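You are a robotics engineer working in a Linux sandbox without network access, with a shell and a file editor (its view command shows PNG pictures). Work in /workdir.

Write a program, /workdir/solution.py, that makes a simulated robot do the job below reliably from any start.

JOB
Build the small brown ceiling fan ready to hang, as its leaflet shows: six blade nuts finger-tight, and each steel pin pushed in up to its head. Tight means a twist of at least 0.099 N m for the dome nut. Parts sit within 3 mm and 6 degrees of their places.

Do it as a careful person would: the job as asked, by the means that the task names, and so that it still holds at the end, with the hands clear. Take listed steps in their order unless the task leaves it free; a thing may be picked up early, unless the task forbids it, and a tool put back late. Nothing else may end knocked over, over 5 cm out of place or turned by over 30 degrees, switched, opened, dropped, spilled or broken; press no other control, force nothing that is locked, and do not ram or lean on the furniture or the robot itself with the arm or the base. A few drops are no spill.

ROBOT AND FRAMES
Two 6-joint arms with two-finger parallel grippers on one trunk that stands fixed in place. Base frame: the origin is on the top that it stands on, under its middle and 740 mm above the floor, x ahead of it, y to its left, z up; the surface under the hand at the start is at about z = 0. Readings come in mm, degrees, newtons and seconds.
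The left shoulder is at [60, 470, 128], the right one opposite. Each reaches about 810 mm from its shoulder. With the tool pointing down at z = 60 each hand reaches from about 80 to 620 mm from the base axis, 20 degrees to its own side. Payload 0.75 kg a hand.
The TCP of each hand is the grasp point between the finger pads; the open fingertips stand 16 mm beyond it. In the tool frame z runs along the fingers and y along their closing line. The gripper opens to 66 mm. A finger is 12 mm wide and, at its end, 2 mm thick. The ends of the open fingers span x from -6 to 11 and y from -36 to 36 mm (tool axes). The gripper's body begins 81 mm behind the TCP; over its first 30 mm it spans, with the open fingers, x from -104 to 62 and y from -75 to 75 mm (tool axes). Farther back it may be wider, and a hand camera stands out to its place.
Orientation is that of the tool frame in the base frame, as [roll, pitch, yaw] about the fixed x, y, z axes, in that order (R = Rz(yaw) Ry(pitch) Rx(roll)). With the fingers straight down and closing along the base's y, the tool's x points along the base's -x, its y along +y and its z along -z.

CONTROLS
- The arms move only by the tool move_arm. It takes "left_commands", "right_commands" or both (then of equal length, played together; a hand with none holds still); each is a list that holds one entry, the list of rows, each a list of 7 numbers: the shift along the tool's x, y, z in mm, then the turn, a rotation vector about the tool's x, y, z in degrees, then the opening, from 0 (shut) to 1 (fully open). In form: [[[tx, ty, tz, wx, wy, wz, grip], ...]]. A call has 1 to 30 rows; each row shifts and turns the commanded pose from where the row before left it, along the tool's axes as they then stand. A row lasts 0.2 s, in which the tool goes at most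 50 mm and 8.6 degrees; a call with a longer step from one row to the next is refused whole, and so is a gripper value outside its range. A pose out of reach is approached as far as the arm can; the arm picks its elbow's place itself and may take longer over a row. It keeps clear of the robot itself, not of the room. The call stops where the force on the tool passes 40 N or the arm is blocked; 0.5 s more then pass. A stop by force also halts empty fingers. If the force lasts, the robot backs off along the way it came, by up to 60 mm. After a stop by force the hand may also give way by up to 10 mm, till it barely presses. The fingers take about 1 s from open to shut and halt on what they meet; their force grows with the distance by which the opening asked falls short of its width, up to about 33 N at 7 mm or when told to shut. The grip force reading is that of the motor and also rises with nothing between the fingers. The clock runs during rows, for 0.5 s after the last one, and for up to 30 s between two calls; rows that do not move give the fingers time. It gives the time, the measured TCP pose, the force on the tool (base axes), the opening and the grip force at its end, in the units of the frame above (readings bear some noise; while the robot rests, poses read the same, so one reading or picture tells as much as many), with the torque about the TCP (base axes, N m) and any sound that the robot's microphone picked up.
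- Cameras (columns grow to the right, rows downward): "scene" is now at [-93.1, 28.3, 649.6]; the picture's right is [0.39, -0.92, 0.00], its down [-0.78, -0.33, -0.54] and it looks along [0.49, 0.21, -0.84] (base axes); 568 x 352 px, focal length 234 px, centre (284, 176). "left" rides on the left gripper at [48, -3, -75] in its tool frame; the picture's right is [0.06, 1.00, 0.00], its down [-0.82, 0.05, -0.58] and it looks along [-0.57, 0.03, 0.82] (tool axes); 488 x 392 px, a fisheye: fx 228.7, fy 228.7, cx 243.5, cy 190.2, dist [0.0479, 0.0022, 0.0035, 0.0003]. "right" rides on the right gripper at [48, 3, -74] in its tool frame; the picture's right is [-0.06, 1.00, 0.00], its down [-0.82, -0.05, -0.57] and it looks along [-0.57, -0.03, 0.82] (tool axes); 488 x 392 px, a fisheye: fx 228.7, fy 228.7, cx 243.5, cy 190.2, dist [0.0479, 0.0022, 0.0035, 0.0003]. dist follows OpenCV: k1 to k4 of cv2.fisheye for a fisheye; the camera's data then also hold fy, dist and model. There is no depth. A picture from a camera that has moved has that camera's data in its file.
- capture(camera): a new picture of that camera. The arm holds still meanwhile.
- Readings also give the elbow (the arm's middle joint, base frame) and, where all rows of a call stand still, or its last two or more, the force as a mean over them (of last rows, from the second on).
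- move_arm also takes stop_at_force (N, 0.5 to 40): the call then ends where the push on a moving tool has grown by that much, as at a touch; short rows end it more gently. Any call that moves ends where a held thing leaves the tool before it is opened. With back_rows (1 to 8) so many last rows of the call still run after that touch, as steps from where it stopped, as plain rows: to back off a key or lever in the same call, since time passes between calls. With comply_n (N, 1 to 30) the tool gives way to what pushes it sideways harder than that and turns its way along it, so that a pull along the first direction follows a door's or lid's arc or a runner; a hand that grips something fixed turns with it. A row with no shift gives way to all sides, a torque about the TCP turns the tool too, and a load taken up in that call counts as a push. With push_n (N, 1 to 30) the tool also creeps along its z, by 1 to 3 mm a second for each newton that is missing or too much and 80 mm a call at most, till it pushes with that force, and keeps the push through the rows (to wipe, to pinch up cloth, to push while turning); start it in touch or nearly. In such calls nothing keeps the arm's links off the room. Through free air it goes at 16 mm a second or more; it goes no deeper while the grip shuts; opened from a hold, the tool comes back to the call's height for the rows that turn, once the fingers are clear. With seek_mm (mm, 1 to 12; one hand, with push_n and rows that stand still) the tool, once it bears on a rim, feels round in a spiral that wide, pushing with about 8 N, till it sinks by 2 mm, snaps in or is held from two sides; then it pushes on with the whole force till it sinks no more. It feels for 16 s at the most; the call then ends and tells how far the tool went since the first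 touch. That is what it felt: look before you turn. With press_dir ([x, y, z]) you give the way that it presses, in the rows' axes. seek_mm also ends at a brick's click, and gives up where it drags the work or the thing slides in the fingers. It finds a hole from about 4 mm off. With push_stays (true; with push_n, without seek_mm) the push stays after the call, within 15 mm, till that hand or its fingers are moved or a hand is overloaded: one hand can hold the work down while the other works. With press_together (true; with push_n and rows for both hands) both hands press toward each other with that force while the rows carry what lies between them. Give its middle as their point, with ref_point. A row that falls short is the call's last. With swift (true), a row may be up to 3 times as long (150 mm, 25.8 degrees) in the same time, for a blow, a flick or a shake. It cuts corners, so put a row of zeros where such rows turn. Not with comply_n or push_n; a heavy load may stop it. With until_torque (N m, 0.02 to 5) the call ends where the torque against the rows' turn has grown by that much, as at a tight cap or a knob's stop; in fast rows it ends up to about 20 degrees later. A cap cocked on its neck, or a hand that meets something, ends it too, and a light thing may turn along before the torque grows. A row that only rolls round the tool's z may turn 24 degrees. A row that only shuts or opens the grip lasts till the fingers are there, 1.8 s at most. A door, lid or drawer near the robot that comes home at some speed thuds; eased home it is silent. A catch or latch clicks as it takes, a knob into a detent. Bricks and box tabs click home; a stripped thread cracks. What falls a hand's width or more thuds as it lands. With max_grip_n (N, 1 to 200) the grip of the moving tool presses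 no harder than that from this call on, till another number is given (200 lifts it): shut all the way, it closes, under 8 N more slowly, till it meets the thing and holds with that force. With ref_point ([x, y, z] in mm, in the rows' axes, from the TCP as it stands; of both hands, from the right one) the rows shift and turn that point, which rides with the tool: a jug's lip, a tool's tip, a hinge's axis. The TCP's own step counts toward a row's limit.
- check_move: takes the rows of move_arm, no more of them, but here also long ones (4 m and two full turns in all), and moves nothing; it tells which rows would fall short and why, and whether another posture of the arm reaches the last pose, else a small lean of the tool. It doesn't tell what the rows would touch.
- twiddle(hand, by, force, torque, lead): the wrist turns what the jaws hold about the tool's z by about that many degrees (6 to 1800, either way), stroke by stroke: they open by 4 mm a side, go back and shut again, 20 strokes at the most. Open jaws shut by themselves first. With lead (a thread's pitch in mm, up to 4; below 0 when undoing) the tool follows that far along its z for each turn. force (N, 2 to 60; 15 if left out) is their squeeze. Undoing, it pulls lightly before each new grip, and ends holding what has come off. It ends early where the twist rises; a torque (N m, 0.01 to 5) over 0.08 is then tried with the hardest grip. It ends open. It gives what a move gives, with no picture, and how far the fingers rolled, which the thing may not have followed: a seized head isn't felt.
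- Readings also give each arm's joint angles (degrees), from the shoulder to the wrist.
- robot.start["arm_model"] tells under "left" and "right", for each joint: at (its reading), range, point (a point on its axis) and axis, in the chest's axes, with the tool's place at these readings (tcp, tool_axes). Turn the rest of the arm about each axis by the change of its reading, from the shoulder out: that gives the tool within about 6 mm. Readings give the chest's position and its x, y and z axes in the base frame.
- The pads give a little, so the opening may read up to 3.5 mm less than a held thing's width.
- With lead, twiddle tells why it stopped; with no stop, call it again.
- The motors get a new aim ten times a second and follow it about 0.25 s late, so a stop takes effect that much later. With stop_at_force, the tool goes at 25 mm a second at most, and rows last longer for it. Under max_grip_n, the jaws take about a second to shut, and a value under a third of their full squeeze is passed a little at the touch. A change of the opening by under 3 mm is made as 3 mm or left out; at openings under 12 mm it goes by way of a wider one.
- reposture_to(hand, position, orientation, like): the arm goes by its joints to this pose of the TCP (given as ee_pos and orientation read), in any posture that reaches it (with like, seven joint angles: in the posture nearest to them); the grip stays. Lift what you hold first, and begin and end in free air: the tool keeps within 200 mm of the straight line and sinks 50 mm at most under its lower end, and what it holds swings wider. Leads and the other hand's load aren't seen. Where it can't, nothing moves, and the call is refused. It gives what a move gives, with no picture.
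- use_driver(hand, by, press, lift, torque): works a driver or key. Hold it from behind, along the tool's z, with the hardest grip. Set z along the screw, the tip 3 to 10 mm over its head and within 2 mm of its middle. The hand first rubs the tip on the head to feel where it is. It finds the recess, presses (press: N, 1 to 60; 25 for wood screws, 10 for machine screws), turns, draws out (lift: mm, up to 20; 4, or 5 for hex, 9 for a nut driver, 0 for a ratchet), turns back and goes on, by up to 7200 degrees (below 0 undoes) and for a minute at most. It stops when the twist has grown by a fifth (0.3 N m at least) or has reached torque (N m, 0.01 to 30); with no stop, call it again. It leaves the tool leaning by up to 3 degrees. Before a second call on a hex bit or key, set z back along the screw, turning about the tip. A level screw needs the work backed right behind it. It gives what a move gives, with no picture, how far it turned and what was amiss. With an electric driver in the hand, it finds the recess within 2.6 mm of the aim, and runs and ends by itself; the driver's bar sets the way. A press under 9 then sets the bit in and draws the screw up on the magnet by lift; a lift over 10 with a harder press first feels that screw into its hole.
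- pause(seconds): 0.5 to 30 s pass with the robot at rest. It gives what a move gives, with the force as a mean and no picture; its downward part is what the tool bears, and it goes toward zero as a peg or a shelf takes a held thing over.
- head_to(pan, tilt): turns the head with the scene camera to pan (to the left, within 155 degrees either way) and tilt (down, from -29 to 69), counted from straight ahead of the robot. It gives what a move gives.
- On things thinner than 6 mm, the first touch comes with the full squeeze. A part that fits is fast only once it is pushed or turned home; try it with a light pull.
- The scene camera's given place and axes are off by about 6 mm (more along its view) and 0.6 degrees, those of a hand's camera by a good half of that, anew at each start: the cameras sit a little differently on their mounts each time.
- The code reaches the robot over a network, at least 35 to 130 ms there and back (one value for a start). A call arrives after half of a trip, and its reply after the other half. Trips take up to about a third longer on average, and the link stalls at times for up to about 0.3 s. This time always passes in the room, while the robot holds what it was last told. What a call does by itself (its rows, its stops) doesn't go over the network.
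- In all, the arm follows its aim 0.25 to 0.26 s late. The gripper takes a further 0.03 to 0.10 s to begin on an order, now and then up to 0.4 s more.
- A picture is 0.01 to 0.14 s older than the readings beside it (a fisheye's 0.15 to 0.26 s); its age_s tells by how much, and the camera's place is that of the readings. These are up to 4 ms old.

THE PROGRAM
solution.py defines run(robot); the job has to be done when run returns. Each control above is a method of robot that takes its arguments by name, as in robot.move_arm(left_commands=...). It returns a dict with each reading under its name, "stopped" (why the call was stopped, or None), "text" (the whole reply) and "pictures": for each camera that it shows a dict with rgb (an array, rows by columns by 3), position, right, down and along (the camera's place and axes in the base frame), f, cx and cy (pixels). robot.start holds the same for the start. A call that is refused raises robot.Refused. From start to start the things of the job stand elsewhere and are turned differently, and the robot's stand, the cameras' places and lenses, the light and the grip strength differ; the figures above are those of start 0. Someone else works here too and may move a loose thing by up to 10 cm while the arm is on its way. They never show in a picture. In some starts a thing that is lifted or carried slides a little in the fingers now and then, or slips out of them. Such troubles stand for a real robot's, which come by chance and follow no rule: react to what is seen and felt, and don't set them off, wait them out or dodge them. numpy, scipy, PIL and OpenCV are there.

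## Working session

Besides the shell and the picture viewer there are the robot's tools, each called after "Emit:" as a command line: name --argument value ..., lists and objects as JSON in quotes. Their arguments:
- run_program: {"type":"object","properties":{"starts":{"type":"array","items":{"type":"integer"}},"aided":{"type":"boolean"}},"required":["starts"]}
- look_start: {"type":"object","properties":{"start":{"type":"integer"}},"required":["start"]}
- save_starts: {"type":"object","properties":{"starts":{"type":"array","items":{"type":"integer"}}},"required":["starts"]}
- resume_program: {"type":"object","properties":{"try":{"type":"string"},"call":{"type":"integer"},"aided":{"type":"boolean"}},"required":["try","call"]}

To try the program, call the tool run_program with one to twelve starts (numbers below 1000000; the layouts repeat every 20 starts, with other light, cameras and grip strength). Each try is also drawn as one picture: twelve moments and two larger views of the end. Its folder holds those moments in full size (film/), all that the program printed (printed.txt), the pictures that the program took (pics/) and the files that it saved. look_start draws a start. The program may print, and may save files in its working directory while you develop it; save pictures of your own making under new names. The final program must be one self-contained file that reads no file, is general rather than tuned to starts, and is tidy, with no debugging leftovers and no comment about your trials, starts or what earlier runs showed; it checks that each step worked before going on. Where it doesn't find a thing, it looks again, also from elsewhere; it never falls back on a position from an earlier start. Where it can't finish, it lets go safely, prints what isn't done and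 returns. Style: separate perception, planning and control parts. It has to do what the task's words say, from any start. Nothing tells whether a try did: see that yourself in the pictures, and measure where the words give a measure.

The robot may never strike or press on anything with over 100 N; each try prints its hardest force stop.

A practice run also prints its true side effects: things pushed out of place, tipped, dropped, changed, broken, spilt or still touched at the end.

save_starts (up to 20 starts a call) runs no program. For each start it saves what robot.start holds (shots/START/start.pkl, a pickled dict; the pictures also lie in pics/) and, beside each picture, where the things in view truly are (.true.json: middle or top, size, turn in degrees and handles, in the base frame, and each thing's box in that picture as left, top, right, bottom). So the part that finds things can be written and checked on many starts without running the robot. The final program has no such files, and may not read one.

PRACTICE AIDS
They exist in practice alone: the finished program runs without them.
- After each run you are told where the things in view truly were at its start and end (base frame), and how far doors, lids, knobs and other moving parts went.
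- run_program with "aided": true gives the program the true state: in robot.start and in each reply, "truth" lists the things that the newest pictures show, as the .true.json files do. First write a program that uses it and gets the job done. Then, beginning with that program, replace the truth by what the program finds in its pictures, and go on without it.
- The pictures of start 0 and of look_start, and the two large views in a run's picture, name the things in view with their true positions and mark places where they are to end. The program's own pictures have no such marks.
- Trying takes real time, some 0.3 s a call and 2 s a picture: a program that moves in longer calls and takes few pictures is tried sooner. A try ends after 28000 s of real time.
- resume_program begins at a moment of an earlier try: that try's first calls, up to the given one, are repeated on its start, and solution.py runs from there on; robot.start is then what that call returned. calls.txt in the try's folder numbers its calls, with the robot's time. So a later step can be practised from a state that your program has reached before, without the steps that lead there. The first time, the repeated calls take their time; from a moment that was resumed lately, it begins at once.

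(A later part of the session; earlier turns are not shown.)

```bash
cd /workdir; cat src/k_job.py
```

```text
# ======================================================================================
# The job: the leaflet's steps, each checked before the next
# ======================================================================================

STROKE, PITCH, NUT_OPENING, LIGHT_GRIP, FIRM_GRIP = 300.0, 1.25, 25.0, 6, 24
LEAST_TWIST, AIMED_TWIST, SWING = 0.135, 0.17, 5.0
MAST = [Lump(drum((46, 95), (46, 230)), 100), Lump(drum((20, 230), (20, 335)), 100)]


def is_home(width):
    """Whether the opening of a pinch is that of a host with a pin's head against it."""
    return PINCHED - 3.5 < width < PINCHED + 1.1


class Fetching(Handling):
    """Gets parts into the left hand, and moves those aside that would be in the way or out of its reach."""

    def __init__(self, robot):
        super().__init__(robot)
        self.open_joints, self.berth = [joint for joint, _ in BLADE_JOINTS], []

    def persist(self, step, *arguments, tries=9):
        """Do a step, and after a trouble clear up and do it again."""
        for attempt in range(tries):
            try:
                self.find_lost()
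                return step(*arguments)
            except (Trouble, self.robot.Refused) as trouble:
                print(f"trouble: {trouble}")
                if attempt == tries - 1:
                    raise Trouble(str(trouble))
                if isinstance(trouble, Missing):
                    self.forget(trouble.thing)
                for arm in (self.left, self.right):
                    if not arm.at_home:
                        self.withdraw(arm)

    def find_lost(self):
        while self.lost:
            thing = self.lost.pop()
            self.search(thing.kind, thing.middle)
            self.go_home(self.right)

    def shadow(self, joints, droops=(0, 10)):
        """The lumps that blades will fill, level or drooping, with some room round them."""
        poses = [self.motor.T @ joint.seat @ shift(2, y) @ turn(y=droop)
                 for joint in joints for y in (-3, 3) for droop in droops]
        return [(lump, T) for T in poses for lump in BLADE.lumps]

    def outlook(self, kind, joints):
        """What may stand in the hand's way by the time a part is wanted: some blades, and the parts on the rod."""
        mast = [(lump, self.motor.T) for lump in MAST if kind not in (BLADE, NUT, ROD)]
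        return mast + (self.shadow(joints, [0]) if kind is not BLADE else [])

    def plan(self, arm, thing, ends):
        start = Place(thing.T, thing.kind.period)
        return plan_transfer(arm.planner, thing.kind, start, ends, self.room.obstacles([thing]), arm.q)

    def holds(self, thing, obstacles):
        """Pairs of an arm and a stance in which it can take a part."""
        return ((arm, s) for arm in (self.left, self.right) for s in ways_to_take(arm.planner, thing, obstacles, arm.q))

    def handy(self, kind, spot, obstacles):
        """Whether the left hand could take a part from a spot in a good grasp for mounting it."""
        grasps = [grasp for grasp in GRASPS[kind] if grasp.mounts and grasp.cost < 0.4]
        return any(stances_at(self.left.planner, kind, [Place(spot.T, kind.period)], obstacles, self.left.q, grasps))

    def choose_berth(self):
        """Pick the spot at which the right hand can lay a blade down for the left one."""
        room, fan = self.room, self.shadow(self.open_joints)
        lumps = room.fixtures + room.boards + room.holders + lumps_of([self.motor]) + fan
        right, obstacles, self.berth = self.right, Obstacles(lumps), room.fixtures
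        for spot in itertools.islice(free_spots(BLADE, np.eye(4), lumps, self.motor.T[:3, 3] * (0.5, 0, 0)), 30):
            if (best_stance(right.planner, BLADE, [spot], GRASPS[BLADE][0], obstacles, right.q)
                    and self.handy(BLADE, spot, obstacles)):
                self.berth = [(lump, spot.T) for lump in BLADE.lumps]
                return

    def move_to(self, thing, holds, spots):
        """Take a part to the first of the spots that one of the holds allows. Tells whether there was one."""
        obstacles = self.room.obstacles([thing])
        for spot in spots if holds else ():
            options = [(first.cost + last.cost + 2 * (arm is self.right), arm) for arm, first in holds
                       for last in stances_at(arm.planner, thing.kind, [spot], obstacles, arm.q, [first.grasp])]
            if options:
                self.relocate(min(options, key=lambda option: option[0])[1], thing, spot)
                return True
        return False

    def park(self, thing, depth=0):
        """Move a part to a free spot from which the left arm can take it, and stand it up if it has fallen.

        A fallen part may have to be turned round as it lies first, or what keeps the hands off it moved away.
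        """
        room, kind, arm = self.room, thing.kind, self.left
        holds = list(self.holds(thing, room.obstacles([thing])))
        lumps = self.taken_room(thing) + lumps_of([thing] if kind is not BLADE else [])
        later = room.obstacles([thing], self.outlook(kind, self.open_joints))
        best, *fallen = bare_rests(kind)

        def handy_spots():
            spots = itertools.islice(free_spots(kind, best, lumps, thing.T[:3, 3]), 40)
            return (spot for spot in spots if self.handy(kind, spot, later))

        if self.move_to(thing, holds, handy_spots()):
            return
        if holds and fallen and tilt_of(thing.T) > 30:
            grasps = [s.grasp for s in stances_at(arm.planner, kind, list(handy_spots()), later, arm.q)]
            rest = min(fallen, key=lambda T: np.abs(np.abs(T[2, :3]) - np.abs(thing.T[2, :3])).sum())
            spots = itertools.islice(free_spots(kind, rest, lumps, thing.T[:3, 3]), 250)
            if self.move_to(thing, holds, (spot for spot in spots
                                           if any(stances_at(arm.planner, kind, [spot], later, arm.q, grasps)))):
                return
        others = sorted((t for t in room.loose() if t is not thing), key=lambda t: distance(t.T, thing.T))
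        for rank, other in enumerate(others if depth < 2 else []):
            if holds:
                hinders = kind is BLADE and other.kind is not BLADE and Obstacles(self.berth).gap_to(other) < 12
            else:
                hinders = rank < 5 and any(self.holds(thing, room.obstacles([thing, other])))
            if hinders:
                return self.park(other, depth + 1)
        self.shove(thing)

    def shove(self, thing):
        """Push a part that no grasp helps with into the open, and look where it has got to."""
        for arm in (self.left, self.right):
            plan = plan_shove(arm.planner, thing, self.room.obstacles([thing]))
            if plan:
                break
        else:
            raise Trouble(f"no way to move the {thing.kind.name} aside")
        tool, way = plan
        if arm is self.right:
            self.call_right_arm()
        arm.open_to(0)
        self.go_to(arm, tool @ shift(z=-APPROACH))
        arm.line(tool, 6)
        arm.line(moved(tool, way), 4, touching=True, stop_at_force=12)
        thing.T = moved(thing.T, 0.9 * (arm.tool - tool)[:3, 3] * (1, 1, 0))
        arm.line(arm.tool @ shift(z=-APPROACH), 8, touching=True)
        self.forget(thing)
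        self.find_lost()

    def taken_room(self, thing):
        """The lumps among which a part has to be laid down. The berth is kept for blades that are out of reach."""
        room = self.room
        berth = self.berth if thing.kind is not BLADE and room.loose(BLADE) else []
        return (room.fixtures + room.boards + room.holders + lumps_of(room.others(thing))
                + self.shadow(self.open_joints) + berth)

    def relocate(self, arm, thing, spot):
        if arm is self.right:
            self.call_right_arm()
        plan = self.plan(arm, thing, [spot])
        if not plan:
            raise Trouble(f"no way to move the {thing.kind.name} aside")
        self.take(arm, thing, plan[0])
        self.put(arm, plan[1])
        self.go_home(self.right)

    def put_down(self, arm):
        """Lay whatever a hand holds on a free spot."""
        room, thing = self.room, arm.hold.thing
        lumps, obstacles = self.taken_room(thing), room.obstacles([thing])
        for rest in bare_rests(thing.kind):
            for spot in itertools.islice(free_spots(thing.kind, rest, lumps, thing.T[:3, 3]), 60):
                stance = best_stance(arm.planner, thing.kind, [spot], arm.hold.grasp, obstacles, arm.q)
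                if stance:
                    return self.put(arm, stance)
        raise Trouble(f"no room to put the {thing.kind.name} down")

    def empty_hands(self):
        for arm in (self.right, self.left):
            if arm.hold:
                self.put_down(arm)
            self.go_home(self.right)

    def clear_for(self, joint):
        """Move aside what a blade would cover."""
        self.empty_hands()
        room, shadow = self.room, Obstacles(self.shadow([joint]))

        def covered(thing):
            gap = shadow.gap_to(thing)
            later = room.obstacles(room.loose(), self.outlook(thing.kind, [joint]))
            return gap < 8 or gap < 120 and not any(ways_to_take(self.left.planner, thing, later, self.left.q))

        for _ in range(len(room.things)):
            thing = next((t for t in room.loose() if t.kind is not BLADE and covered(t)), None)
            if not thing:
                return
            self.park(thing)

    def fetch(self, joint, host):
        """Take a part for a joint. Gives its seat in the host's frame, turned as the hand can best reach it."""
        arm, kind, ends = self.left, joint.kind, [joint.place(host)]

        def turned_seat(stance):
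            return joint.seat @ pose(R=(inv(ends[0].T) @ stance.T)[:3, :3])

        if arm.hold and arm.hold.thing.kind is kind and arm.hold.mounts:
            stance = best_stance(arm.planner, kind, ends, arm.hold.grasp, self.room.obstacles([arm.hold.thing]), arm.q)
            if stance:
                return turned_seat(stance)
        self.empty_hands()
        for _ in range(5):
            things = self.room.loose(kind) or self.search(kind)
            if not things:
                raise Trouble(f"no {kind.name} is to be found")
            covered = Obstacles(self.shadow(self.open_joints) or self.room.fixtures)
            things.sort(key=lambda t: covered.gap_to(t) if kind is NUT else np.linalg.norm(t.middle - arm.chain.shoulder))
            for thing in things:
                if kind is ROD and tilt_of(thing.T) < 10:
                    self.find_holes(thing)
                plan = self.plan(arm, thing, ends)
                if plan:
                    self.take(arm, thing, plan[0])
                    return turned_seat(plan[1])
            self.park(things[0])
        raise Trouble(f"no way to fetch the {kind.name}")

    def find_holes(self, rod):
        """Look at the standing rod from several sides to tell which way its cross holes run."""
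        views = [self.look_at(self.left, apply(rod.T, (0, 0, 60)), 150, ranked(yaw, 45)) for yaw in (-125, -65)]
        rod.T = drilled(rod.T, ROD_BORES, [view for view in views if view], range(0, 180, 2))


class Assembly(Fetching):
    """Builds the fan."""

    def __init__(self, robot):
        super().__init__(robot)
        self.seated, self.done, self.friction = {}, [], [0.065]

    def host_of(self, joint):
        return next(t for t in self.room.things if t.fitted and t.kind is joint.host)

    def seat(self, joint, thing, proud=0.0):
        """Count a part as one of the fan's."""
        host, A = self.host_of(joint), carried(inv(joint.seat))
        thing.T = host.T @ moved(joint.seat, proud * joint.way)
        thing.fitted, thing.play = True, joint.play + A @ host.play @ A.T
        self.seated[joint] = thing

    def measure(self, joint, view, seen):
        """Where a part sits, from its seat on the host as seen and in the seat's axes; None if it does not show."""
        thing, seat, way = self.seated[joint], seen @ joint.seat, joint.seat[:3, :3].T @ joint.way
        near, far = (joint.play + np.diag(np.r_[s * way, 0, 0, spin * (joint.period == 180)] ** 2)
                     for s, spin in ((1.5, 2), (8, 12)))
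        guess = seat @ inv(self.host_of(joint).T @ joint.seat) @ thing.T
        found = fit_near_or_far(thing.kind.mesh, guess, near, far, view, blockers_of(self.room.others(thing)))
        return difference(seat, found.T) if convincing(found, thing.kind) else None

    def inspect(self, joint):
        """Measure a part, from further sides if need be. One that shows from none counts as missing."""
        arm, host = self.left, self.host_of(joint)
        for side in (joint.side, (-40, 45), (-100, 30)):
            target = apply(host.T @ joint.seat, (0, 0, 12))
            view = self.look_at(arm, target, 130, ranked(*side)) if side else arm.look()
            off = view and self.measure(joint, view, self.see_host(host, view))
            if off is not None:
                return off
        raise Missing(self.seated.pop(joint))

    def reseat(self, joint, off, short=-2.5):
        """Take hold of a part that sits proud or turned, and bring it that near to its seat."""
        arm, thing, host = self.left, self.seated[joint], self.host_of(joint)
        thing.T = nudged(host.T @ joint.seat, off)
        place, obstacles = joint.place(host, 3), self.room.obstacles([thing])
        place.T = thing.T
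        stances = [best_stance(arm.planner, thing.kind, [place], grasp, obstacles, arm.q, carrying=False)
                   for grasp in GRASPS[thing.kind] if grasp.mounts]
        if not any(stances):
            raise Trouble(f"the {thing.kind.name} cannot be reached to set it right")
        stance = min(filter(None, stances), key=lambda s: s.cost + s.grasp.cost)
        goal = host.T @ joint.seat @ inv(thing.T) @ stance.T
        self.take(arm, thing, stance)
        try:
            arm.line(pose(thing.T[:3, 3], goal[:3, :3]) @ inv(arm.hold.T), 3, touching=True)
            self.advance(arm, goal, unit(place.way), short)
        finally:
            self.let_go(arm)
            self.seat(joint, thing, max(short, 0))

    def bring(self, joint):
        """Fetch a part and put it on. One that slips from the fingers on the way in may have dropped into place."""
        arm, host = self.left, self.host_of(joint)
        seat = self.fetch(joint, host)
        thing = arm.hold.thing
        try:
            (self.insert_pin if joint.kind is PIN else self.insert)(arm, joint, host, seat)
        except Missing:
            if np.linalg.norm((thing.T - host.T @ seat)[:3, 3]) > joint.depth + 1:
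                raise
        except Jammed:
            self.line_up_holes(host)
            raise
        self.let_go(arm)
        self.seat(joint, thing, joint.depth - PIN_INSIDE if joint.kind is PIN else 0)

    def set_right(self, joint):
        """See that a part is down on its seat and, where its turn matters, square."""
        for attempt in range(4):
            off = self.inspect(joint)
            proud = joint.seat[:3, :3] @ off[:3] @ joint.way
            twist = abs(off[5]) if joint.period == 180 else 0
            if proud < {ROD: 2.5, SHACKLE: 2.5, REEL: 3.5}.get(joint.kind, 5.5) + 0.5 * attempt and twist < 4 + attempt:
                return self.seat(joint, self.seated[joint])
            self.reseat(joint, off)
        raise Trouble(f"the {joint.kind.name} does not sit in its place")

    def line_up_holes(self, host):
        """Lay the pin aside, and set right the parts that it has to pass."""
        self.empty_hands()
        if host.kind is ROD:
            self.find_holes(host)
            host.T = host.T @ turn(z=180 * (host.T[:3, 0] @ self.motor.T[:3, 0] < 0))
        for joint in [joint for joint in self.seated if joint.kind in (host.kind, REEL)]:
            self.set_right(joint)

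    def pinch(self, bore, attitude, edge, turning):
        """Close the fingertips on a pin's head and on the far side of its host. Gives the opening that is left.

        The far finger stays where it is and backs the host, so the fan is not pushed over. A good hold is then turned
        by that angle, with a swing to either side that leaves the pinned parts in the middle of their play.
        """
        arm = self.left
        tool = pinching(bore, attitude, edge, PINCH_WIDE)
        arm.line(tool @ shift(z=-8), 8)
        arm.settle(tool @ shift(z=-8), FINGERTIP * EZ, -tool[:3, 2], 1.0)
        arm.line(tool, 3)
        arm.settle(tool, FINGERTIP * EZ, bore[:3, 1], 0.7, slack=0.5)
        for width in np.arange(FULL_OPENING - 7, PINCHED - 5, -5):
            arm.grip = width / FULL_OPENING
            arm.line(pinching(bore, attitude, edge, max(width - 2, PINCHED)), 3, touching=True, max_grip_n=200)
            if arm.width > width + 2.5:
                break
        width, held = arm.open_to(arm.width - 6), arm.tool
        for swing in (SWING, -SWING, 0) if is_home(width) else ():
            arm.line(turned(held, turning + swing, bore[:3, 3]), 3, touching=True)
        arm.open_to(width + 18)
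        arm.line(arm.tool @ shift(z=-APPROACH), 8)
        return width

    def press_home(self, joint):
        """Pinch a pin till it is seen to be in, with its host square. Tells whether it needed any pinch.

        The fingertips must take its head but let its point pass, which the opening shows.
        """
        arm, pin, host = self.left, self.seated[joint], self.host_of(joint)
        height, edge, pinched, recoil = shift(z=joint.seat[2, 3]), PINCH_EDGE, False, 0.0
        for attempt in range(7):
            attitude = pinch_attitude(arm.planner, host.T @ height, joint.lean, self.room.obstacles([pin]))
            arm.grip = 1.0
            self.go_to(arm, pinching(host.T @ height, attitude, edge + APPROACH, PINCH_WIDE))
            view = arm.look()
            seen = self.see_host(host, view)
            off = self.measure(joint, view, seen)
            twist = difference(host.T, seen)[5] if host.kind is SHACKLE else 0
            if (pinched if off is None else -off[2] < 1.4 + 0.2 * attempt) and abs(twist) < 3 + 0.4 * attempt:
                self.seat(joint, pin)
                return attempt > 0
            if off is not None and -off[2] > 21:
                self.reseat(joint, off, 10)
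                continue
            bore, skew = pose((seen @ height)[:3, 3], host.T[:3, :3]), twist
            if off is not None:
                skew = np.clip(heading(apply(inv(bore) @ seen @ joint.seat, off[:3])) - 90, -15, 15)
            recoil += 0.7 * twist * pinched
            width = self.pinch(bore @ turn(z=skew), attitude, edge, -skew - recoil)
            pinched = is_home(width)
            if pinched:
                self.seat(joint, pin)
            elif width < PINCHED and off is None:
                self.inspect(joint)
            edge += 1.5 * np.sign(width - PINCHED) * (not pinched)
        raise Trouble("the pin does not go in up to its head")

    def mount(self, joint):
        if joint not in self.seated:
            self.bring(joint)
        return (self.press_home if joint.kind is PIN else self.set_right)(joint)

    def set_nut(self, joint, goal):
        """Lower the held nut onto its stud. Tells whether the hand has kept its line on the way down."""
        arm = self.left
        self.poise(arm, goal, (joint.depth + 2.5) * EZ, joint.tip, 0.55)
        self.advance(arm, goal, EZ, joint.depth - 4.5)
        return np.linalg.norm((arm.hold.thing.T - goal)[:2, 3]) < 1.4

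    def turn_in(self, joint):
        """Give the held nut a first turn, seen from two opposite sides. Gives its place from its seat.

        A nut that is cocked on its stud drags the motor round; then the turn ends early and gives None.
        """
        arm, nut, views = self.left, self.left.hold.thing, []
        for angle in (STROKE - 180, 180):
            before = self.motor.T
            arm.roll(angle, rest=1)
            view = arm.look()
            self.see_held(arm, view)
            to_motor = inv(self.see_fan(view))
            if abs(difference(before, self.motor.T)[5]) > 2.5:
                return None
            view.T = to_motor @ view.T
            views.append(view)
        blockers = apply(inv(self.motor.T), blockers_of(self.room.others(nut)))
        found = fit(NUT.mesh, [on_table(to_motor @ nut.T, 1.2, 2, 1.5, 1.5)], views, blockers)
        return (found.T - joint.seat)[:3, 3]

    def start_nut(self, joint):
        """Set a nut on its stud with the wrist wound back, and see that it takes to the thread."""
        arm, motor = self.left, self.motor
        seat = self.fetch(joint, motor)
        nut = arm.hold.thing
        seat = seat @ turn(z=arm.chain.solve(motor.T @ seat @ inv(arm.hold.T))[5] + STROKE / 2)
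        for attempt in range(6):
            arm.open_to(0, max_grip_n=FIRM_GRIP)
            goal = self.align(arm, joint, motor, seat) @ seat
            if self.set_nut(joint, goal):
                wound, off = arm.q[5], self.turn_in(joint)
                limits = (1.3 + 0.1 * attempt, joint.depth - 0.8 + 0.12 * attempt)
                if off is not None and np.linalg.norm(off[:2]) < limits[0] and off[2] < limits[1]:
                    arm.carry(None)
                    self.seat(joint, nut, joint.depth - 3)
                    return arm.relax()
                arm.roll(wound - 15 - arm.q[5])
            self.back_off(arm, joint, goal, EZ)
        arm.hold.mounts = False
        raise Trouble("the nut does not take to its stud")

    def sight_nut(self, joint):
        """Look at a nut from between the open fingers. Gives its seat, turned as the nut is, and its height over it."""
        arm, nut = self.left, self.seated[joint]
        over = pose(nut.T[:3, 3] + (FINGERTIP + 8) * EZ, pointing())
        if distance(arm.tool, over) > 15:
            over = over @ turn(z=-STROKE / 2 - arm.chain.solve(over)[5])
            arm.grip = NUT_OPENING / FULL_OPENING
            self.go_to(arm, moved(over, APPROACH * EZ))
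            arm.line(moved(over, 6 * EZ), 8)
        height = (nut.T - self.motor.T @ joint.seat)[2, 3]
        for angle in (0, 90, 180):
            arm.roll(angle - STROKE / 2 - arm.q[5], NUT_OPENING, rest=1)
            view = arm.look()
            seat = self.see_fan(view) @ joint.seat
            guesses = [on_table(moved(seat, height * EZ) @ turn(z=yaw), 0.5, 6, 2.0, 0.5) for yaw in range(0, 60, 15)]
            found = fit(NUT.mesh, guesses, [view], blockers_of(self.room.others(nut)))
            if convincing(found, NUT) and found.contrast > 0.25:
                break
        else:
            raise Missing(self.seated.pop(joint))
        height = max(0.0, (found.T - seat)[2, 3])
        nut.T = moved(self.motor.T @ joint.seat, height * EZ)
        return pose((*found.T[:2, 3], seat[2, 3]), level(found.T)[:3, :3]), height

    def close_in(self, seat, tips, pad):
        """Bring the open fingers beside a nut's flats, with their tips that high over the seat."""
        arm = self.left
        yaw = heading(-arm.tool[:3, 0])
        yaw += wrap(heading(seat[:3, 0]) - yaw, NUT.period) if pad else 0
        tool = pose(apply(seat, tips * EZ), pointing(yaw)) @ shift(-pad, 0, -FINGERTIP)
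        if pad:
            arm.line(moved(tool, 2.5 * EZ), 3)
        arm.settle(tool, FINGERTIP * EZ, EZ, 0.7, slack=0.3)
        arm.relax()

    def run_down(self, joint, seat, height):
        """Give a nut some long, light strokes. Tells whether it has met the blade."""
        arm, nut = self.left, self.seated[joint]
        self.close_in(seat, max(height + 1.7, 4.9), 0)
        for stroke in range(3):
            if stroke:
                arm.roll(-STROKE / 2 - arm.q[5], NUT_OPENING - 4)
                self.friction.append(-arm.twist)
            pace = dict(rate=24, until_torque=0.08) if height > 3 else dict(rate=12, until_torque=0.04)
            stopped = arm.roll(STROKE / 2 - arm.q[5], 0, max_grip_n=LIGHT_GRIP, **pace)
            height = max(0.0, height - PITCH * (arm.q[5] + STROKE / 2) / 360)
            nut.T = moved(self.motor.T @ joint.seat, height * EZ)
            if stopped:
                return True
        return False

    def tighten(self, joint, seat):
        """Grip a nut hard and turn it in small steps. Tells whether it became tight."""
        arm, nut = self.left, self.seated[joint]
        self.close_in(seat, 2.8, 4)
        width, twists = arm.open_to(0, max_grip_n=200), [0.0, 0.0]
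        for _ in range(18):
            arm.roll(2.5, rest=2)
            twists.append(arm.twist - np.median(self.friction))
            width = min(width, arm.width)
            if np.mean(twists[-3:]) > AIMED_TWIST or arm.width > width + 0.7:
                break
        nut.T = pose((self.motor.T @ joint.seat)[:3, 3], level(arm.tool)[:3, :3])
        arm.relax()
        arm.open_to(NUT_OPENING)
        return np.convolve(twists, np.ones(3) / 3, "valid").max() > LEAST_TWIST

    def screw_on(self, joint):
        if joint not in self.seated:
            self.start_nut(joint)
        arm, met = self.left, self.seated[joint].firm
        for _ in range(12):
            seat, height = self.sight_nut(joint)
            if met and height < 3 and self.tighten(joint, seat):
                self.seated[joint].firm = True
                return arm.line(moved(arm.tool, APPROACH * EZ), 9)
            met = self.run_down(joint, seat, height)
        raise Trouble("the nut does not become tight")

    def check_blade(self, joint):
        """See that a blade lies level under its nuts."""
        blade, seat = self.seated[joint], self.motor.T @ joint.seat
        view = self.look_at(self.left, apply(seat, (60, 0, 0)), 220, ranked(heading(seat[:3, 0]) + 90, 15))
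        seen = self.see_fan(view) @ joint.seat
        found = fit(BLADE.mesh, [(seen, joint.play)], [view], blockers_of(self.room.others(blade)))
        off = difference(seen, found.T)
        if not convincing(found, BLADE) or np.linalg.norm(off[3:]) > 5:
            raise Trouble("the blade does not lie level")
        blade.T, blade.firm = nudged(self.motor.T @ joint.seat, off), True

    def fix_blade(self, joint, nuts):
        self.persist(self.clear_for, joint)
        self.persist(self.mount, joint)
        self.open_joints.remove(joint)
        blade = self.seated[joint]
        blade.T = blade.T @ shift(x=14) @ turn(y=9) @ shift(x=-14)
        for nut in nuts + nuts[:1]:
            self.persist(self.screw_on, nut)
            self.seat(joint, blade)
        self.persist(self.check_blade, joint)
        self.done += [joint, *nuts]

    def check_pins(self, first, second):
        """Work on one of the shackle's pins may ease the other out. See to them in turn till one needs nothing."""
        for joint in (first, second) * 2:
            if not self.mount(joint):
                return

    def build(self):
        self.persist(self.survey, tries=3)
        self.choose_berth()
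        for joint, nuts in BLADE_JOINTS:
            self.fix_blade(joint, nuts)
        for joint in HANGER_JOINTS:
            self.persist(self.mount, joint)
            self.done.append(joint)
        self.persist(self.check_pins, HANGER_JOINTS[-3], HANGER_JOINTS[-1], tries=3)

    def finish(self):
        """Leave the hands empty and clear of the work."""
        for step in (self.empty_hands, lambda: self.go_home(self.left)):
            try:
                self.persist(step, tries=2)
            except Trouble as trouble:
                print(f"could not clear the hands: {trouble}")


def run(robot):
    job = Assembly(robot)
    try:
        job.build()
    except Trouble as trouble:
        joints = [j for joint, nuts in BLADE_JOINTS for j in (joint, *nuts)] + HANGER_JOINTS
        print(f"Stopped, as {trouble}. Not done:", ", ".join(j.kind.name for j in joints if j not in job.done))
    job.finish()
```

```bash
cd /workdir; cat src/j_handling.py
```

```text
# ======================================================================================
# Control: taking, carrying and leaving parts under the eye of the hand's camera
# ======================================================================================

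PADS = shift(4, 0, 8)
TRIALS = ((0, 0), (0, 0), (1.3, 0), (-1.3, 0), (0, 1.3), (0, -1.3))
PIN_INSIDE, PIN_DROOP = 24.0, 0.8
MOUTH_PROBES = ((0, 1.7), (0, -1.5), (-1.8, 0.6), (1.8, 0.6), (0, 3.2))
BORE_PROBES = ((-1.8, 0), (1.8, 0), (0, 1.8), (0, -1.8), (-3.2, 0), (3.2, 0))


class Missing(Trouble):
    """A part is not where it was thought to be."""

    def __init__(self, thing):
        super().__init__(f"the {thing.kind.name} is not where it was")
        self.thing = thing


class Jammed(Trouble):
    """A pin does not pass, so the holes may be out of line."""


class Hold:
    """A part in the fingers: its pose in the tool's axes with the doubt about it, and the opening that it makes."""

    def __init__(self, thing, grasp, seen, width):
        self.thing, self.grasp, self.width, self.mounts = thing, grasp, width, grasp.mounts
        slid = difference(PADS, seen @ grasp.T @ PADS) * (1, 0, 1, 0, 1, 0)
        self.T = nudged(PADS, slid) @ inv(PADS) @ inv(grasp.T)
        self.pivot = 0.3 if thing.kind is NUT else 1.0
        self.C = spread([0.8, 0.5, 0.8, 0.8, 2.5 * self.pivot, 3 if thing.kind is ROD else 1], PADS, self.T)

    @property
    def skin(self):
        return apply(self.T, self.thing.kind.skin)

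    @property
    def slid(self):
        """How the part has shifted and turned between the pads, from where the grasp should have it."""
        return difference(PADS, self.T @ self.grasp.T @ PADS)


def fit_near_or_far(mesh, T, near, far, view, blockers=None):
    """A fit within the near covariance, unless one within the far covariance is clearly better."""
    found = fit(mesh, [(T, near)], [view], blockers)
    if found.support < 0.8:
        other = fit(mesh, [(T, far)], [view], blockers, keep=3)
        if other.score > found.score + 0.07 and other.count > 0.75 * found.count:
            return other
    return found


def convincing(found, kind):
    return found.support > 0.55 * kind.clarity and found.count > 20


class Handling(Workshop):
    """Moves parts about."""

    def go_to(self, arm, tool):
        q = arm.planner.posture(tool)
        if q is None:
            raise Trouble("a pose is out of reach")
        self.move(arm, q)

    def see_loose(self, thing, view, doubt=2.5):
        """Fit a resting part near where it is thought to be."""
        round_ = not thing.kind.period and abs(thing.T[2, 2]) > 0.99
        guesses = [on_table(thing.T, doubt, 0.1 if round_ else 4)]
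        found = fit(thing.kind.mesh, guesses, [view], blockers_of(self.room.others(thing)))
        if convincing(found, thing.kind) and found.support + 0.5 * found.contrast > 0.75 * thing.kind.clarity:
            thing.T = found.T
        elif not thing.confirmed:
            raise Missing(thing)
        thing.confirmed = False

    def see_held(self, arm, view):
        hold, tool = arm.hold, arm.tool
        self.feel_held(arm)
        near = hold.C + spread([0.3, 0.05, 0.3, 0.1, hold.pivot, 0.1], PADS, hold.T)
        far = hold.C + spread([3, 0.3, 4, 0.5, 7, 1], PADS, hold.T)
        blockers = blockers_of(self.room.others(hold.thing))
        found = fit_near_or_far(hold.thing.kind.mesh, tool @ hold.T, near, far, view, blockers)
        if found.support > 0.45 * hold.thing.kind.clarity:
            hold.T, hold.C = inv(tool) @ found.T, found.C
        hold.thing.T = tool @ hold.T

    @staticmethod
    def feel_held(arm):
        hold = arm.hold
        hold.thing.T = arm.tool @ hold.T
        if arm.width < hold.width - min(3.0, 0.5 * hold.width):
            raise Missing(hold.thing)

    def see_fan(self, view):
        """Follow the fan over the table. Gives the motor's pose as it seems here, with the arm's own errors."""
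        firm, motor = [t for t in self.room.things if t.firm], self.motor.T
        error = spread([0.5] * 3 + [0.15] * 3, view.T, motor)
        near, far = (error + spread([s, s, 0, 0, 0, s]) for s in (1.2, 5))
        mesh = sum((t.kind.mesh.at(inv(motor) @ t.T) for t in firm), Mesh())
        found = fit_near_or_far(mesh, motor, near, far, view, blockers_of(self.room.others(*firm)))
        if not convincing(found, MOTOR) or found.count < 60:
            return motor
        change = level(found.T) @ inv(motor)
        for thing in self.room.things:
            if thing.fitted:
                thing.T = change @ thing.T
        return found.T

    def see_host(self, host, view):
        """The pose of a part of the fan as it seems here."""
        guess = self.see_fan(view) @ inv(self.motor.T) @ host.T
        if host.firm:
            return guess
        C = host.play + spread([0.7] * 3 + [0.15] * 3, view.T, guess)
        found = fit(host.kind.mesh, [(guess, C)], [view], blockers_of(self.room.others(host)))
        return found.T if convincing(found, host.kind) else guess

    def take(self, arm, thing, stance):
        """Grasp a part. A resting one is sighted from close by first, and lifted afterwards.

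        The table is mapped by the left arm, so where the right one sees a part a little off, it is that arm which errs.
        """
        grasp, turning, before = stance.grasp, inv(thing.T) @ stance.T, thing.T
        arm.grip = grasp.opening / FULL_OPENING
        self.go_to(arm, moved(stance.tool, stance.back))
        if not thing.fitted:
            self.see_loose(thing, arm.look(), 2.5 if arm is self.left else 4)
            off = apply(before, grasp.point) - apply(thing.T, grasp.point)
            if arm is self.right and np.linalg.norm(off) < 12:
                arm.calibration.base, thing.T = moved(arm.calibration.base, off), moved(thing.T, off)
            elif np.linalg.norm(off) > 7:
                raise Trouble(f"the {thing.kind.name} has moved")
        tool, back = thing.T @ turning @ grasp.T, unit(stance.back)
        arm.line(moved(tool, stance.back / 2), 9, rest=0)
        arm.line(moved(tool, 4 * back), 7)
        arm.settle(moved(tool, 4 * back), (0, 0, 12), back, 0.6)
        arm.line(moved(arm.tool, back * ((tool - arm.tool)[:3, 3] @ back)), 3, touching=True)
        if thing.kind is NUT and grasp.mounts and abs(difference(tool, arm.tool)[0]) > 0.8:
            arm.settle(moved(tool, 0.7 * back), (0, 0, 12), back, 0.6, tries=3)
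        width = arm.open_to(0, max_grip_n=SQUEEZE.get(thing.kind, 200))
        if not max(grasp.width - 3.5, 0.3 * grasp.width) < width < grasp.width + 1:
            arm.open_to(grasp.opening)
            raise Missing(thing)
        thing.T = thing.T @ turning
        arm.carry(Hold(thing, grasp, inv(arm.tool) @ thing.T, width))
        if not thing.fitted:
            arm.line(moved(arm.tool, stance.way), 8)
            self.see_held(arm, arm.look())

    def put(self, arm, stance):
        """Lay the held part on the table; squarely even if it has slid in the fingers, where the hand has the room."""
        thing = arm.hold.thing
        self.go_to(arm, moved(stance.tool, stance.way))
        self.see_held(arm, arm.look())
        tool = stance.T @ inv(arm.hold.T)
        if arm.planner.least_gap([moved(tool, stance.way), tool], self.room.obstacles([thing]), arm.width) < -1.5:
            tool = stance.tool
        lowest = min(apply(tool, hand_skin(arm.width)[0])[:, 2].min() - 1.5, apply(tool, arm.hold.skin)[:, 2].min())
        goal = moved(tool @ arm.hold.T, -lowest * EZ)
        arm.line(moved(goal, 0.3 * stance.way) @ inv(arm.hold.T), 8, rest=0)
        arm.line(moved(goal, 5 * EZ) @ inv(arm.hold.T), 4)
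        self.advance(arm, goal, EZ, -1)
        self.let_go(arm, stance.back)
        thing.T = moved(stance.T, (thing.T - stance.T)[:3, 3] * (1, 1, 0))
        self.see_loose(thing, arm.look())

    def align(self, arm, joint, host, seat):
        """Hold the part at the joint's peek, as pictures show it and its host. Gives the host's pose."""
        hold = arm.hold

        def tool(T):
            return T @ pose(joint.peek) @ seat @ inv(hold.T)

        def make_sure():
            last = host.T @ moved(seat, joint.short * joint.way) @ inv(hold.T)
            gap = arm.planner.least_gap([last], self.room.obstacles([hold.thing]), arm.width)
            if gap < -4 or joint.kind is NUT and (np.abs(hold.slid) > (2, 2, 3.5, 6, 6, 20)).any():
                hold.mounts = False
                raise Trouble(f"the {joint.kind.name} has slid in the fingers")

        make_sure()
        self.go_to(arm, tool(host.T))
        for _ in range(3):
            view = arm.look()
            self.see_held(arm, view)
            make_sure()
            seen = self.see_host(host, view)
            aim = moved(tool(host.T), ((seen - host.T) @ seat)[:3, 3])
            step = difference(arm.tool, aim)
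            if np.linalg.norm(step[:3]) < 6 and np.linalg.norm(step[3:]) < 4:
                break
            arm.line(aim)
        return seen

    @staticmethod
    def poise(arm, goal, way, point, within=0.6):
        """Stop the held part short of its place by that way, with a point of it exactly in line."""
        tool = moved(goal, way) @ inv(arm.hold.T)
        arm.line(moved(tool, 6 * unit(way)), 9, rest=0, touching=True)
        arm.line(tool, 4)
        arm.settle(tool, apply(arm.hold.T, point), way, within)

    def advance(self, arm, goal, way, short):
        """Go straight on against a way till the held part is that short of its place. Gives the distance left."""
        left = self.left_to(arm, goal, way)
        guard = {"stop_at_force": 24} if left > short + 12 else {}
        arm.line(moved(arm.tool, way * (short - left)), 3 if abs(left - short) < 20 else 5, touching=True, **guard)
        return self.left_to(arm, goal, way)

    def left_to(self, arm, goal, way):
        self.feel_held(arm)
        return (arm.hold.thing.T - goal)[:3, 3] @ way

    def back_off(self, arm, joint, goal, way):
        arm.relax()
        self.advance(arm, goal, way, joint.peek @ joint.way)

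    def insert(self, arm, joint, host, seat):
        """Slide the held part onto its seat, in stages. Where it does not go in, back off and aim anew."""
        way = host.T[:3, :3] @ joint.way
        across = unit(np.cross(way, arm.tool[:3, 1]))
        stages = [(joint.depth - 6, 3.3)] + [(joint.depth - 15, 5)] * (joint.depth > 20)
        stages.append((-2.5, min(10, joint.depth / 2.3)))
        for a, b in TRIALS:
            seen = self.align(arm, joint, host, seat)
            goal = moved(seen @ seat, a * across + b * np.cross(way, across))
            self.poise(arm, goal, (joint.depth + 3) * way, joint.tip)
            for short, allowance in stages:
                self.advance(arm, goal, way, short)
                self.see_held(arm, arm.look())
                if (apply(arm.hold.thing.T, joint.tip) - apply(goal, joint.tip)) @ way > short + allowance:
                    break
            else:
                return
            self.back_off(arm, joint, goal, way)
        raise Trouble(f"the {joint.kind.name} does not go in")

    def see_rocking(self, view, bore, guess, sway):
        """Fit the parts round a pin's bore as one body, which may have rocked that far. Gives the bore's pose."""
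        near = [t for t in self.room.things if t.fitted and np.linalg.norm(t.middle - bore[:3, 3]) < 125]
        mesh = sum((t.kind.mesh.at(inv(bore) @ t.T) for t in near), Mesh())
        foot = self.motor.T @ shift(z=60)
        rocking = np.degrees(sway / distance(foot, bore))
        C = spread([0.8, 0.5 + 0.4 * sway, 0.2, rocking, 0.2, 1], foot, bore) + spread([0.3] * 3 + [0.1] * 3, view.T, bore)
        return fit(mesh, [(guess, C)], [view], blockers_of(self.room.others(*near)), keep=3).T

    def insert_pin(self, arm, joint, host, seat):
        """Set the held pin into its hole, deep enough to stay there."""
        way, height = host.T[:3, :3] @ joint.way, shift(z=seat[2, 3])
        for _ in range(3):
            seen = self.align(arm, joint, host, seat)
            if abs(difference(host.T, seen)[5]) > 14:
                break
            bore = pose((seen @ height)[:3, 3], host.T[:3, :3])
            goal = moved(bore @ inv(height) @ seat, PIN_DROOP * EZ)
            mouth = pose((seen @ seat)[:3, 3] + PIN_DROOP * EZ, goal[:3, :3])
            self.poise(arm, mouth, (joint.depth + 3) * way, joint.tip)
            upright = self.see_rocking(arm.look(), host.T @ height, bore, 1.5)
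            if self.feed_pin(arm, host.T @ height, upright, mouth, goal):
                return
            self.back_off(arm, joint, goal, way)
        raise Jammed("the pin does not go in")

    def feed_pin(self, arm, bore, upright, mouth, goal):
        """Work the held pin in at the mouth, then along the bore's proper line, which turns a twisted host back.

        The fan rocks under a light push, so each step counts only as far as the fan has not given way to it. The pin
        wriggles so as not to jam, and where it makes no headway it probes beside its line. Tells whether it got in.
        """
        across, way = bore[:3, 0], bore[:3, 1]
        probes, aside, deepest, wriggle = {False: list(MOUTH_PROBES), True: list(BORE_PROBES)}, np.zeros(3), 2.0, 1.2

        def go(line, left, lift=0.0, rest=0):
            arm.line(moved(line, aside + left * way + lift * EZ) @ inv(arm.hold.T), 3, rest=rest, touching=True)

        self.advance(arm, mouth, way, PIN_LENGTH - 6.5)
        for _ in range(16):
            left = self.left_to(arm, goal, way)
            rocked = self.see_rocking(arm.look(), bore, moved(upright, -3 * way), 4)
            sway = max((upright - rocked)[:3, 3] @ way, 0)
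            inside = PIN_LENGTH - left - sway
            entered = bool(inside > 3.5)
            if sway > 2.5:
                left = self.advance(arm, goal, way, left + sway - 1)
                wriggle = min(wriggle + 0.9 * entered, 4)
            if inside > PIN_INSIDE - 3.5:
                return True
            if inside > deepest + 1.5:
                lefts = np.linspace(left, max(left - 10, PIN_LENGTH - PIN_INSIDE), 4)[1:]
                for step, lift in zip(lefts, (wriggle, -wriggle, 0)):
                    go(goal, step, lift, rest=int(lift == 0))
                deepest = inside
            elif probes[entered]:
                a, b = probes[entered].pop(0)
                aside = a * across + b * EZ
                go(goal if entered else mouth, PIN_LENGTH - inside + 1.5, rest=1)
                go(goal if entered else mouth, PIN_LENGTH - inside - 6.5, rest=1)
            else:
                break
        return False

    @staticmethod
    def let_go(arm, back=None):
        hold = arm.hold
        hold.thing.T = arm.tool @ hold.T
        arm.carry(None)
        arm.relax()
        arm.open_to(hold.grasp.opening)
        arm.line(arm.tool @ shift(z=-APPROACH) if back is None else moved(arm.tool, back), 8)

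    def withdraw(self, arm):
        """After a trouble, take the hand out from among the parts by the freest straight way."""
        if arm.hold:
            arm.open_to(0)
            try:
                self.feel_held(arm)
            except Missing:
                self.forget(arm.hold.thing)
                arm.hold = None
        arm.carry(arm.hold)
        obstacles, tool = self.room.obstacles([arm.hold and arm.hold.thing]), arm.tool
        load = arm.hold and arm.hold.skin

        def room(way):
            postures = [arm.planner.posture(moved(tool, s * way)) for s in (0.25, 0.5, 1)]
            return sum(-99 if q is None else arm.planner.gap(q, obstacles, arm.width, load) for q in postures)

        arm.relax()
        ways = [APPROACH * unit(way) for way in (EZ, -tool[:3, 2], EZ - tool[:3, 2])] + [0 * EZ]
        if arm.hold and arm.hold.thing.kind is PIN:
            ways.append(-APPROACH * arm.hold.thing.T[:3, 2])
        arm.line(moved(tool, max(ways[::-1], key=room)), 6, touching=True)

    def forget(self, thing):
        if thing in self.room.things:
            self.room.things.remove(thing)
            self.lost.append(thing)
```

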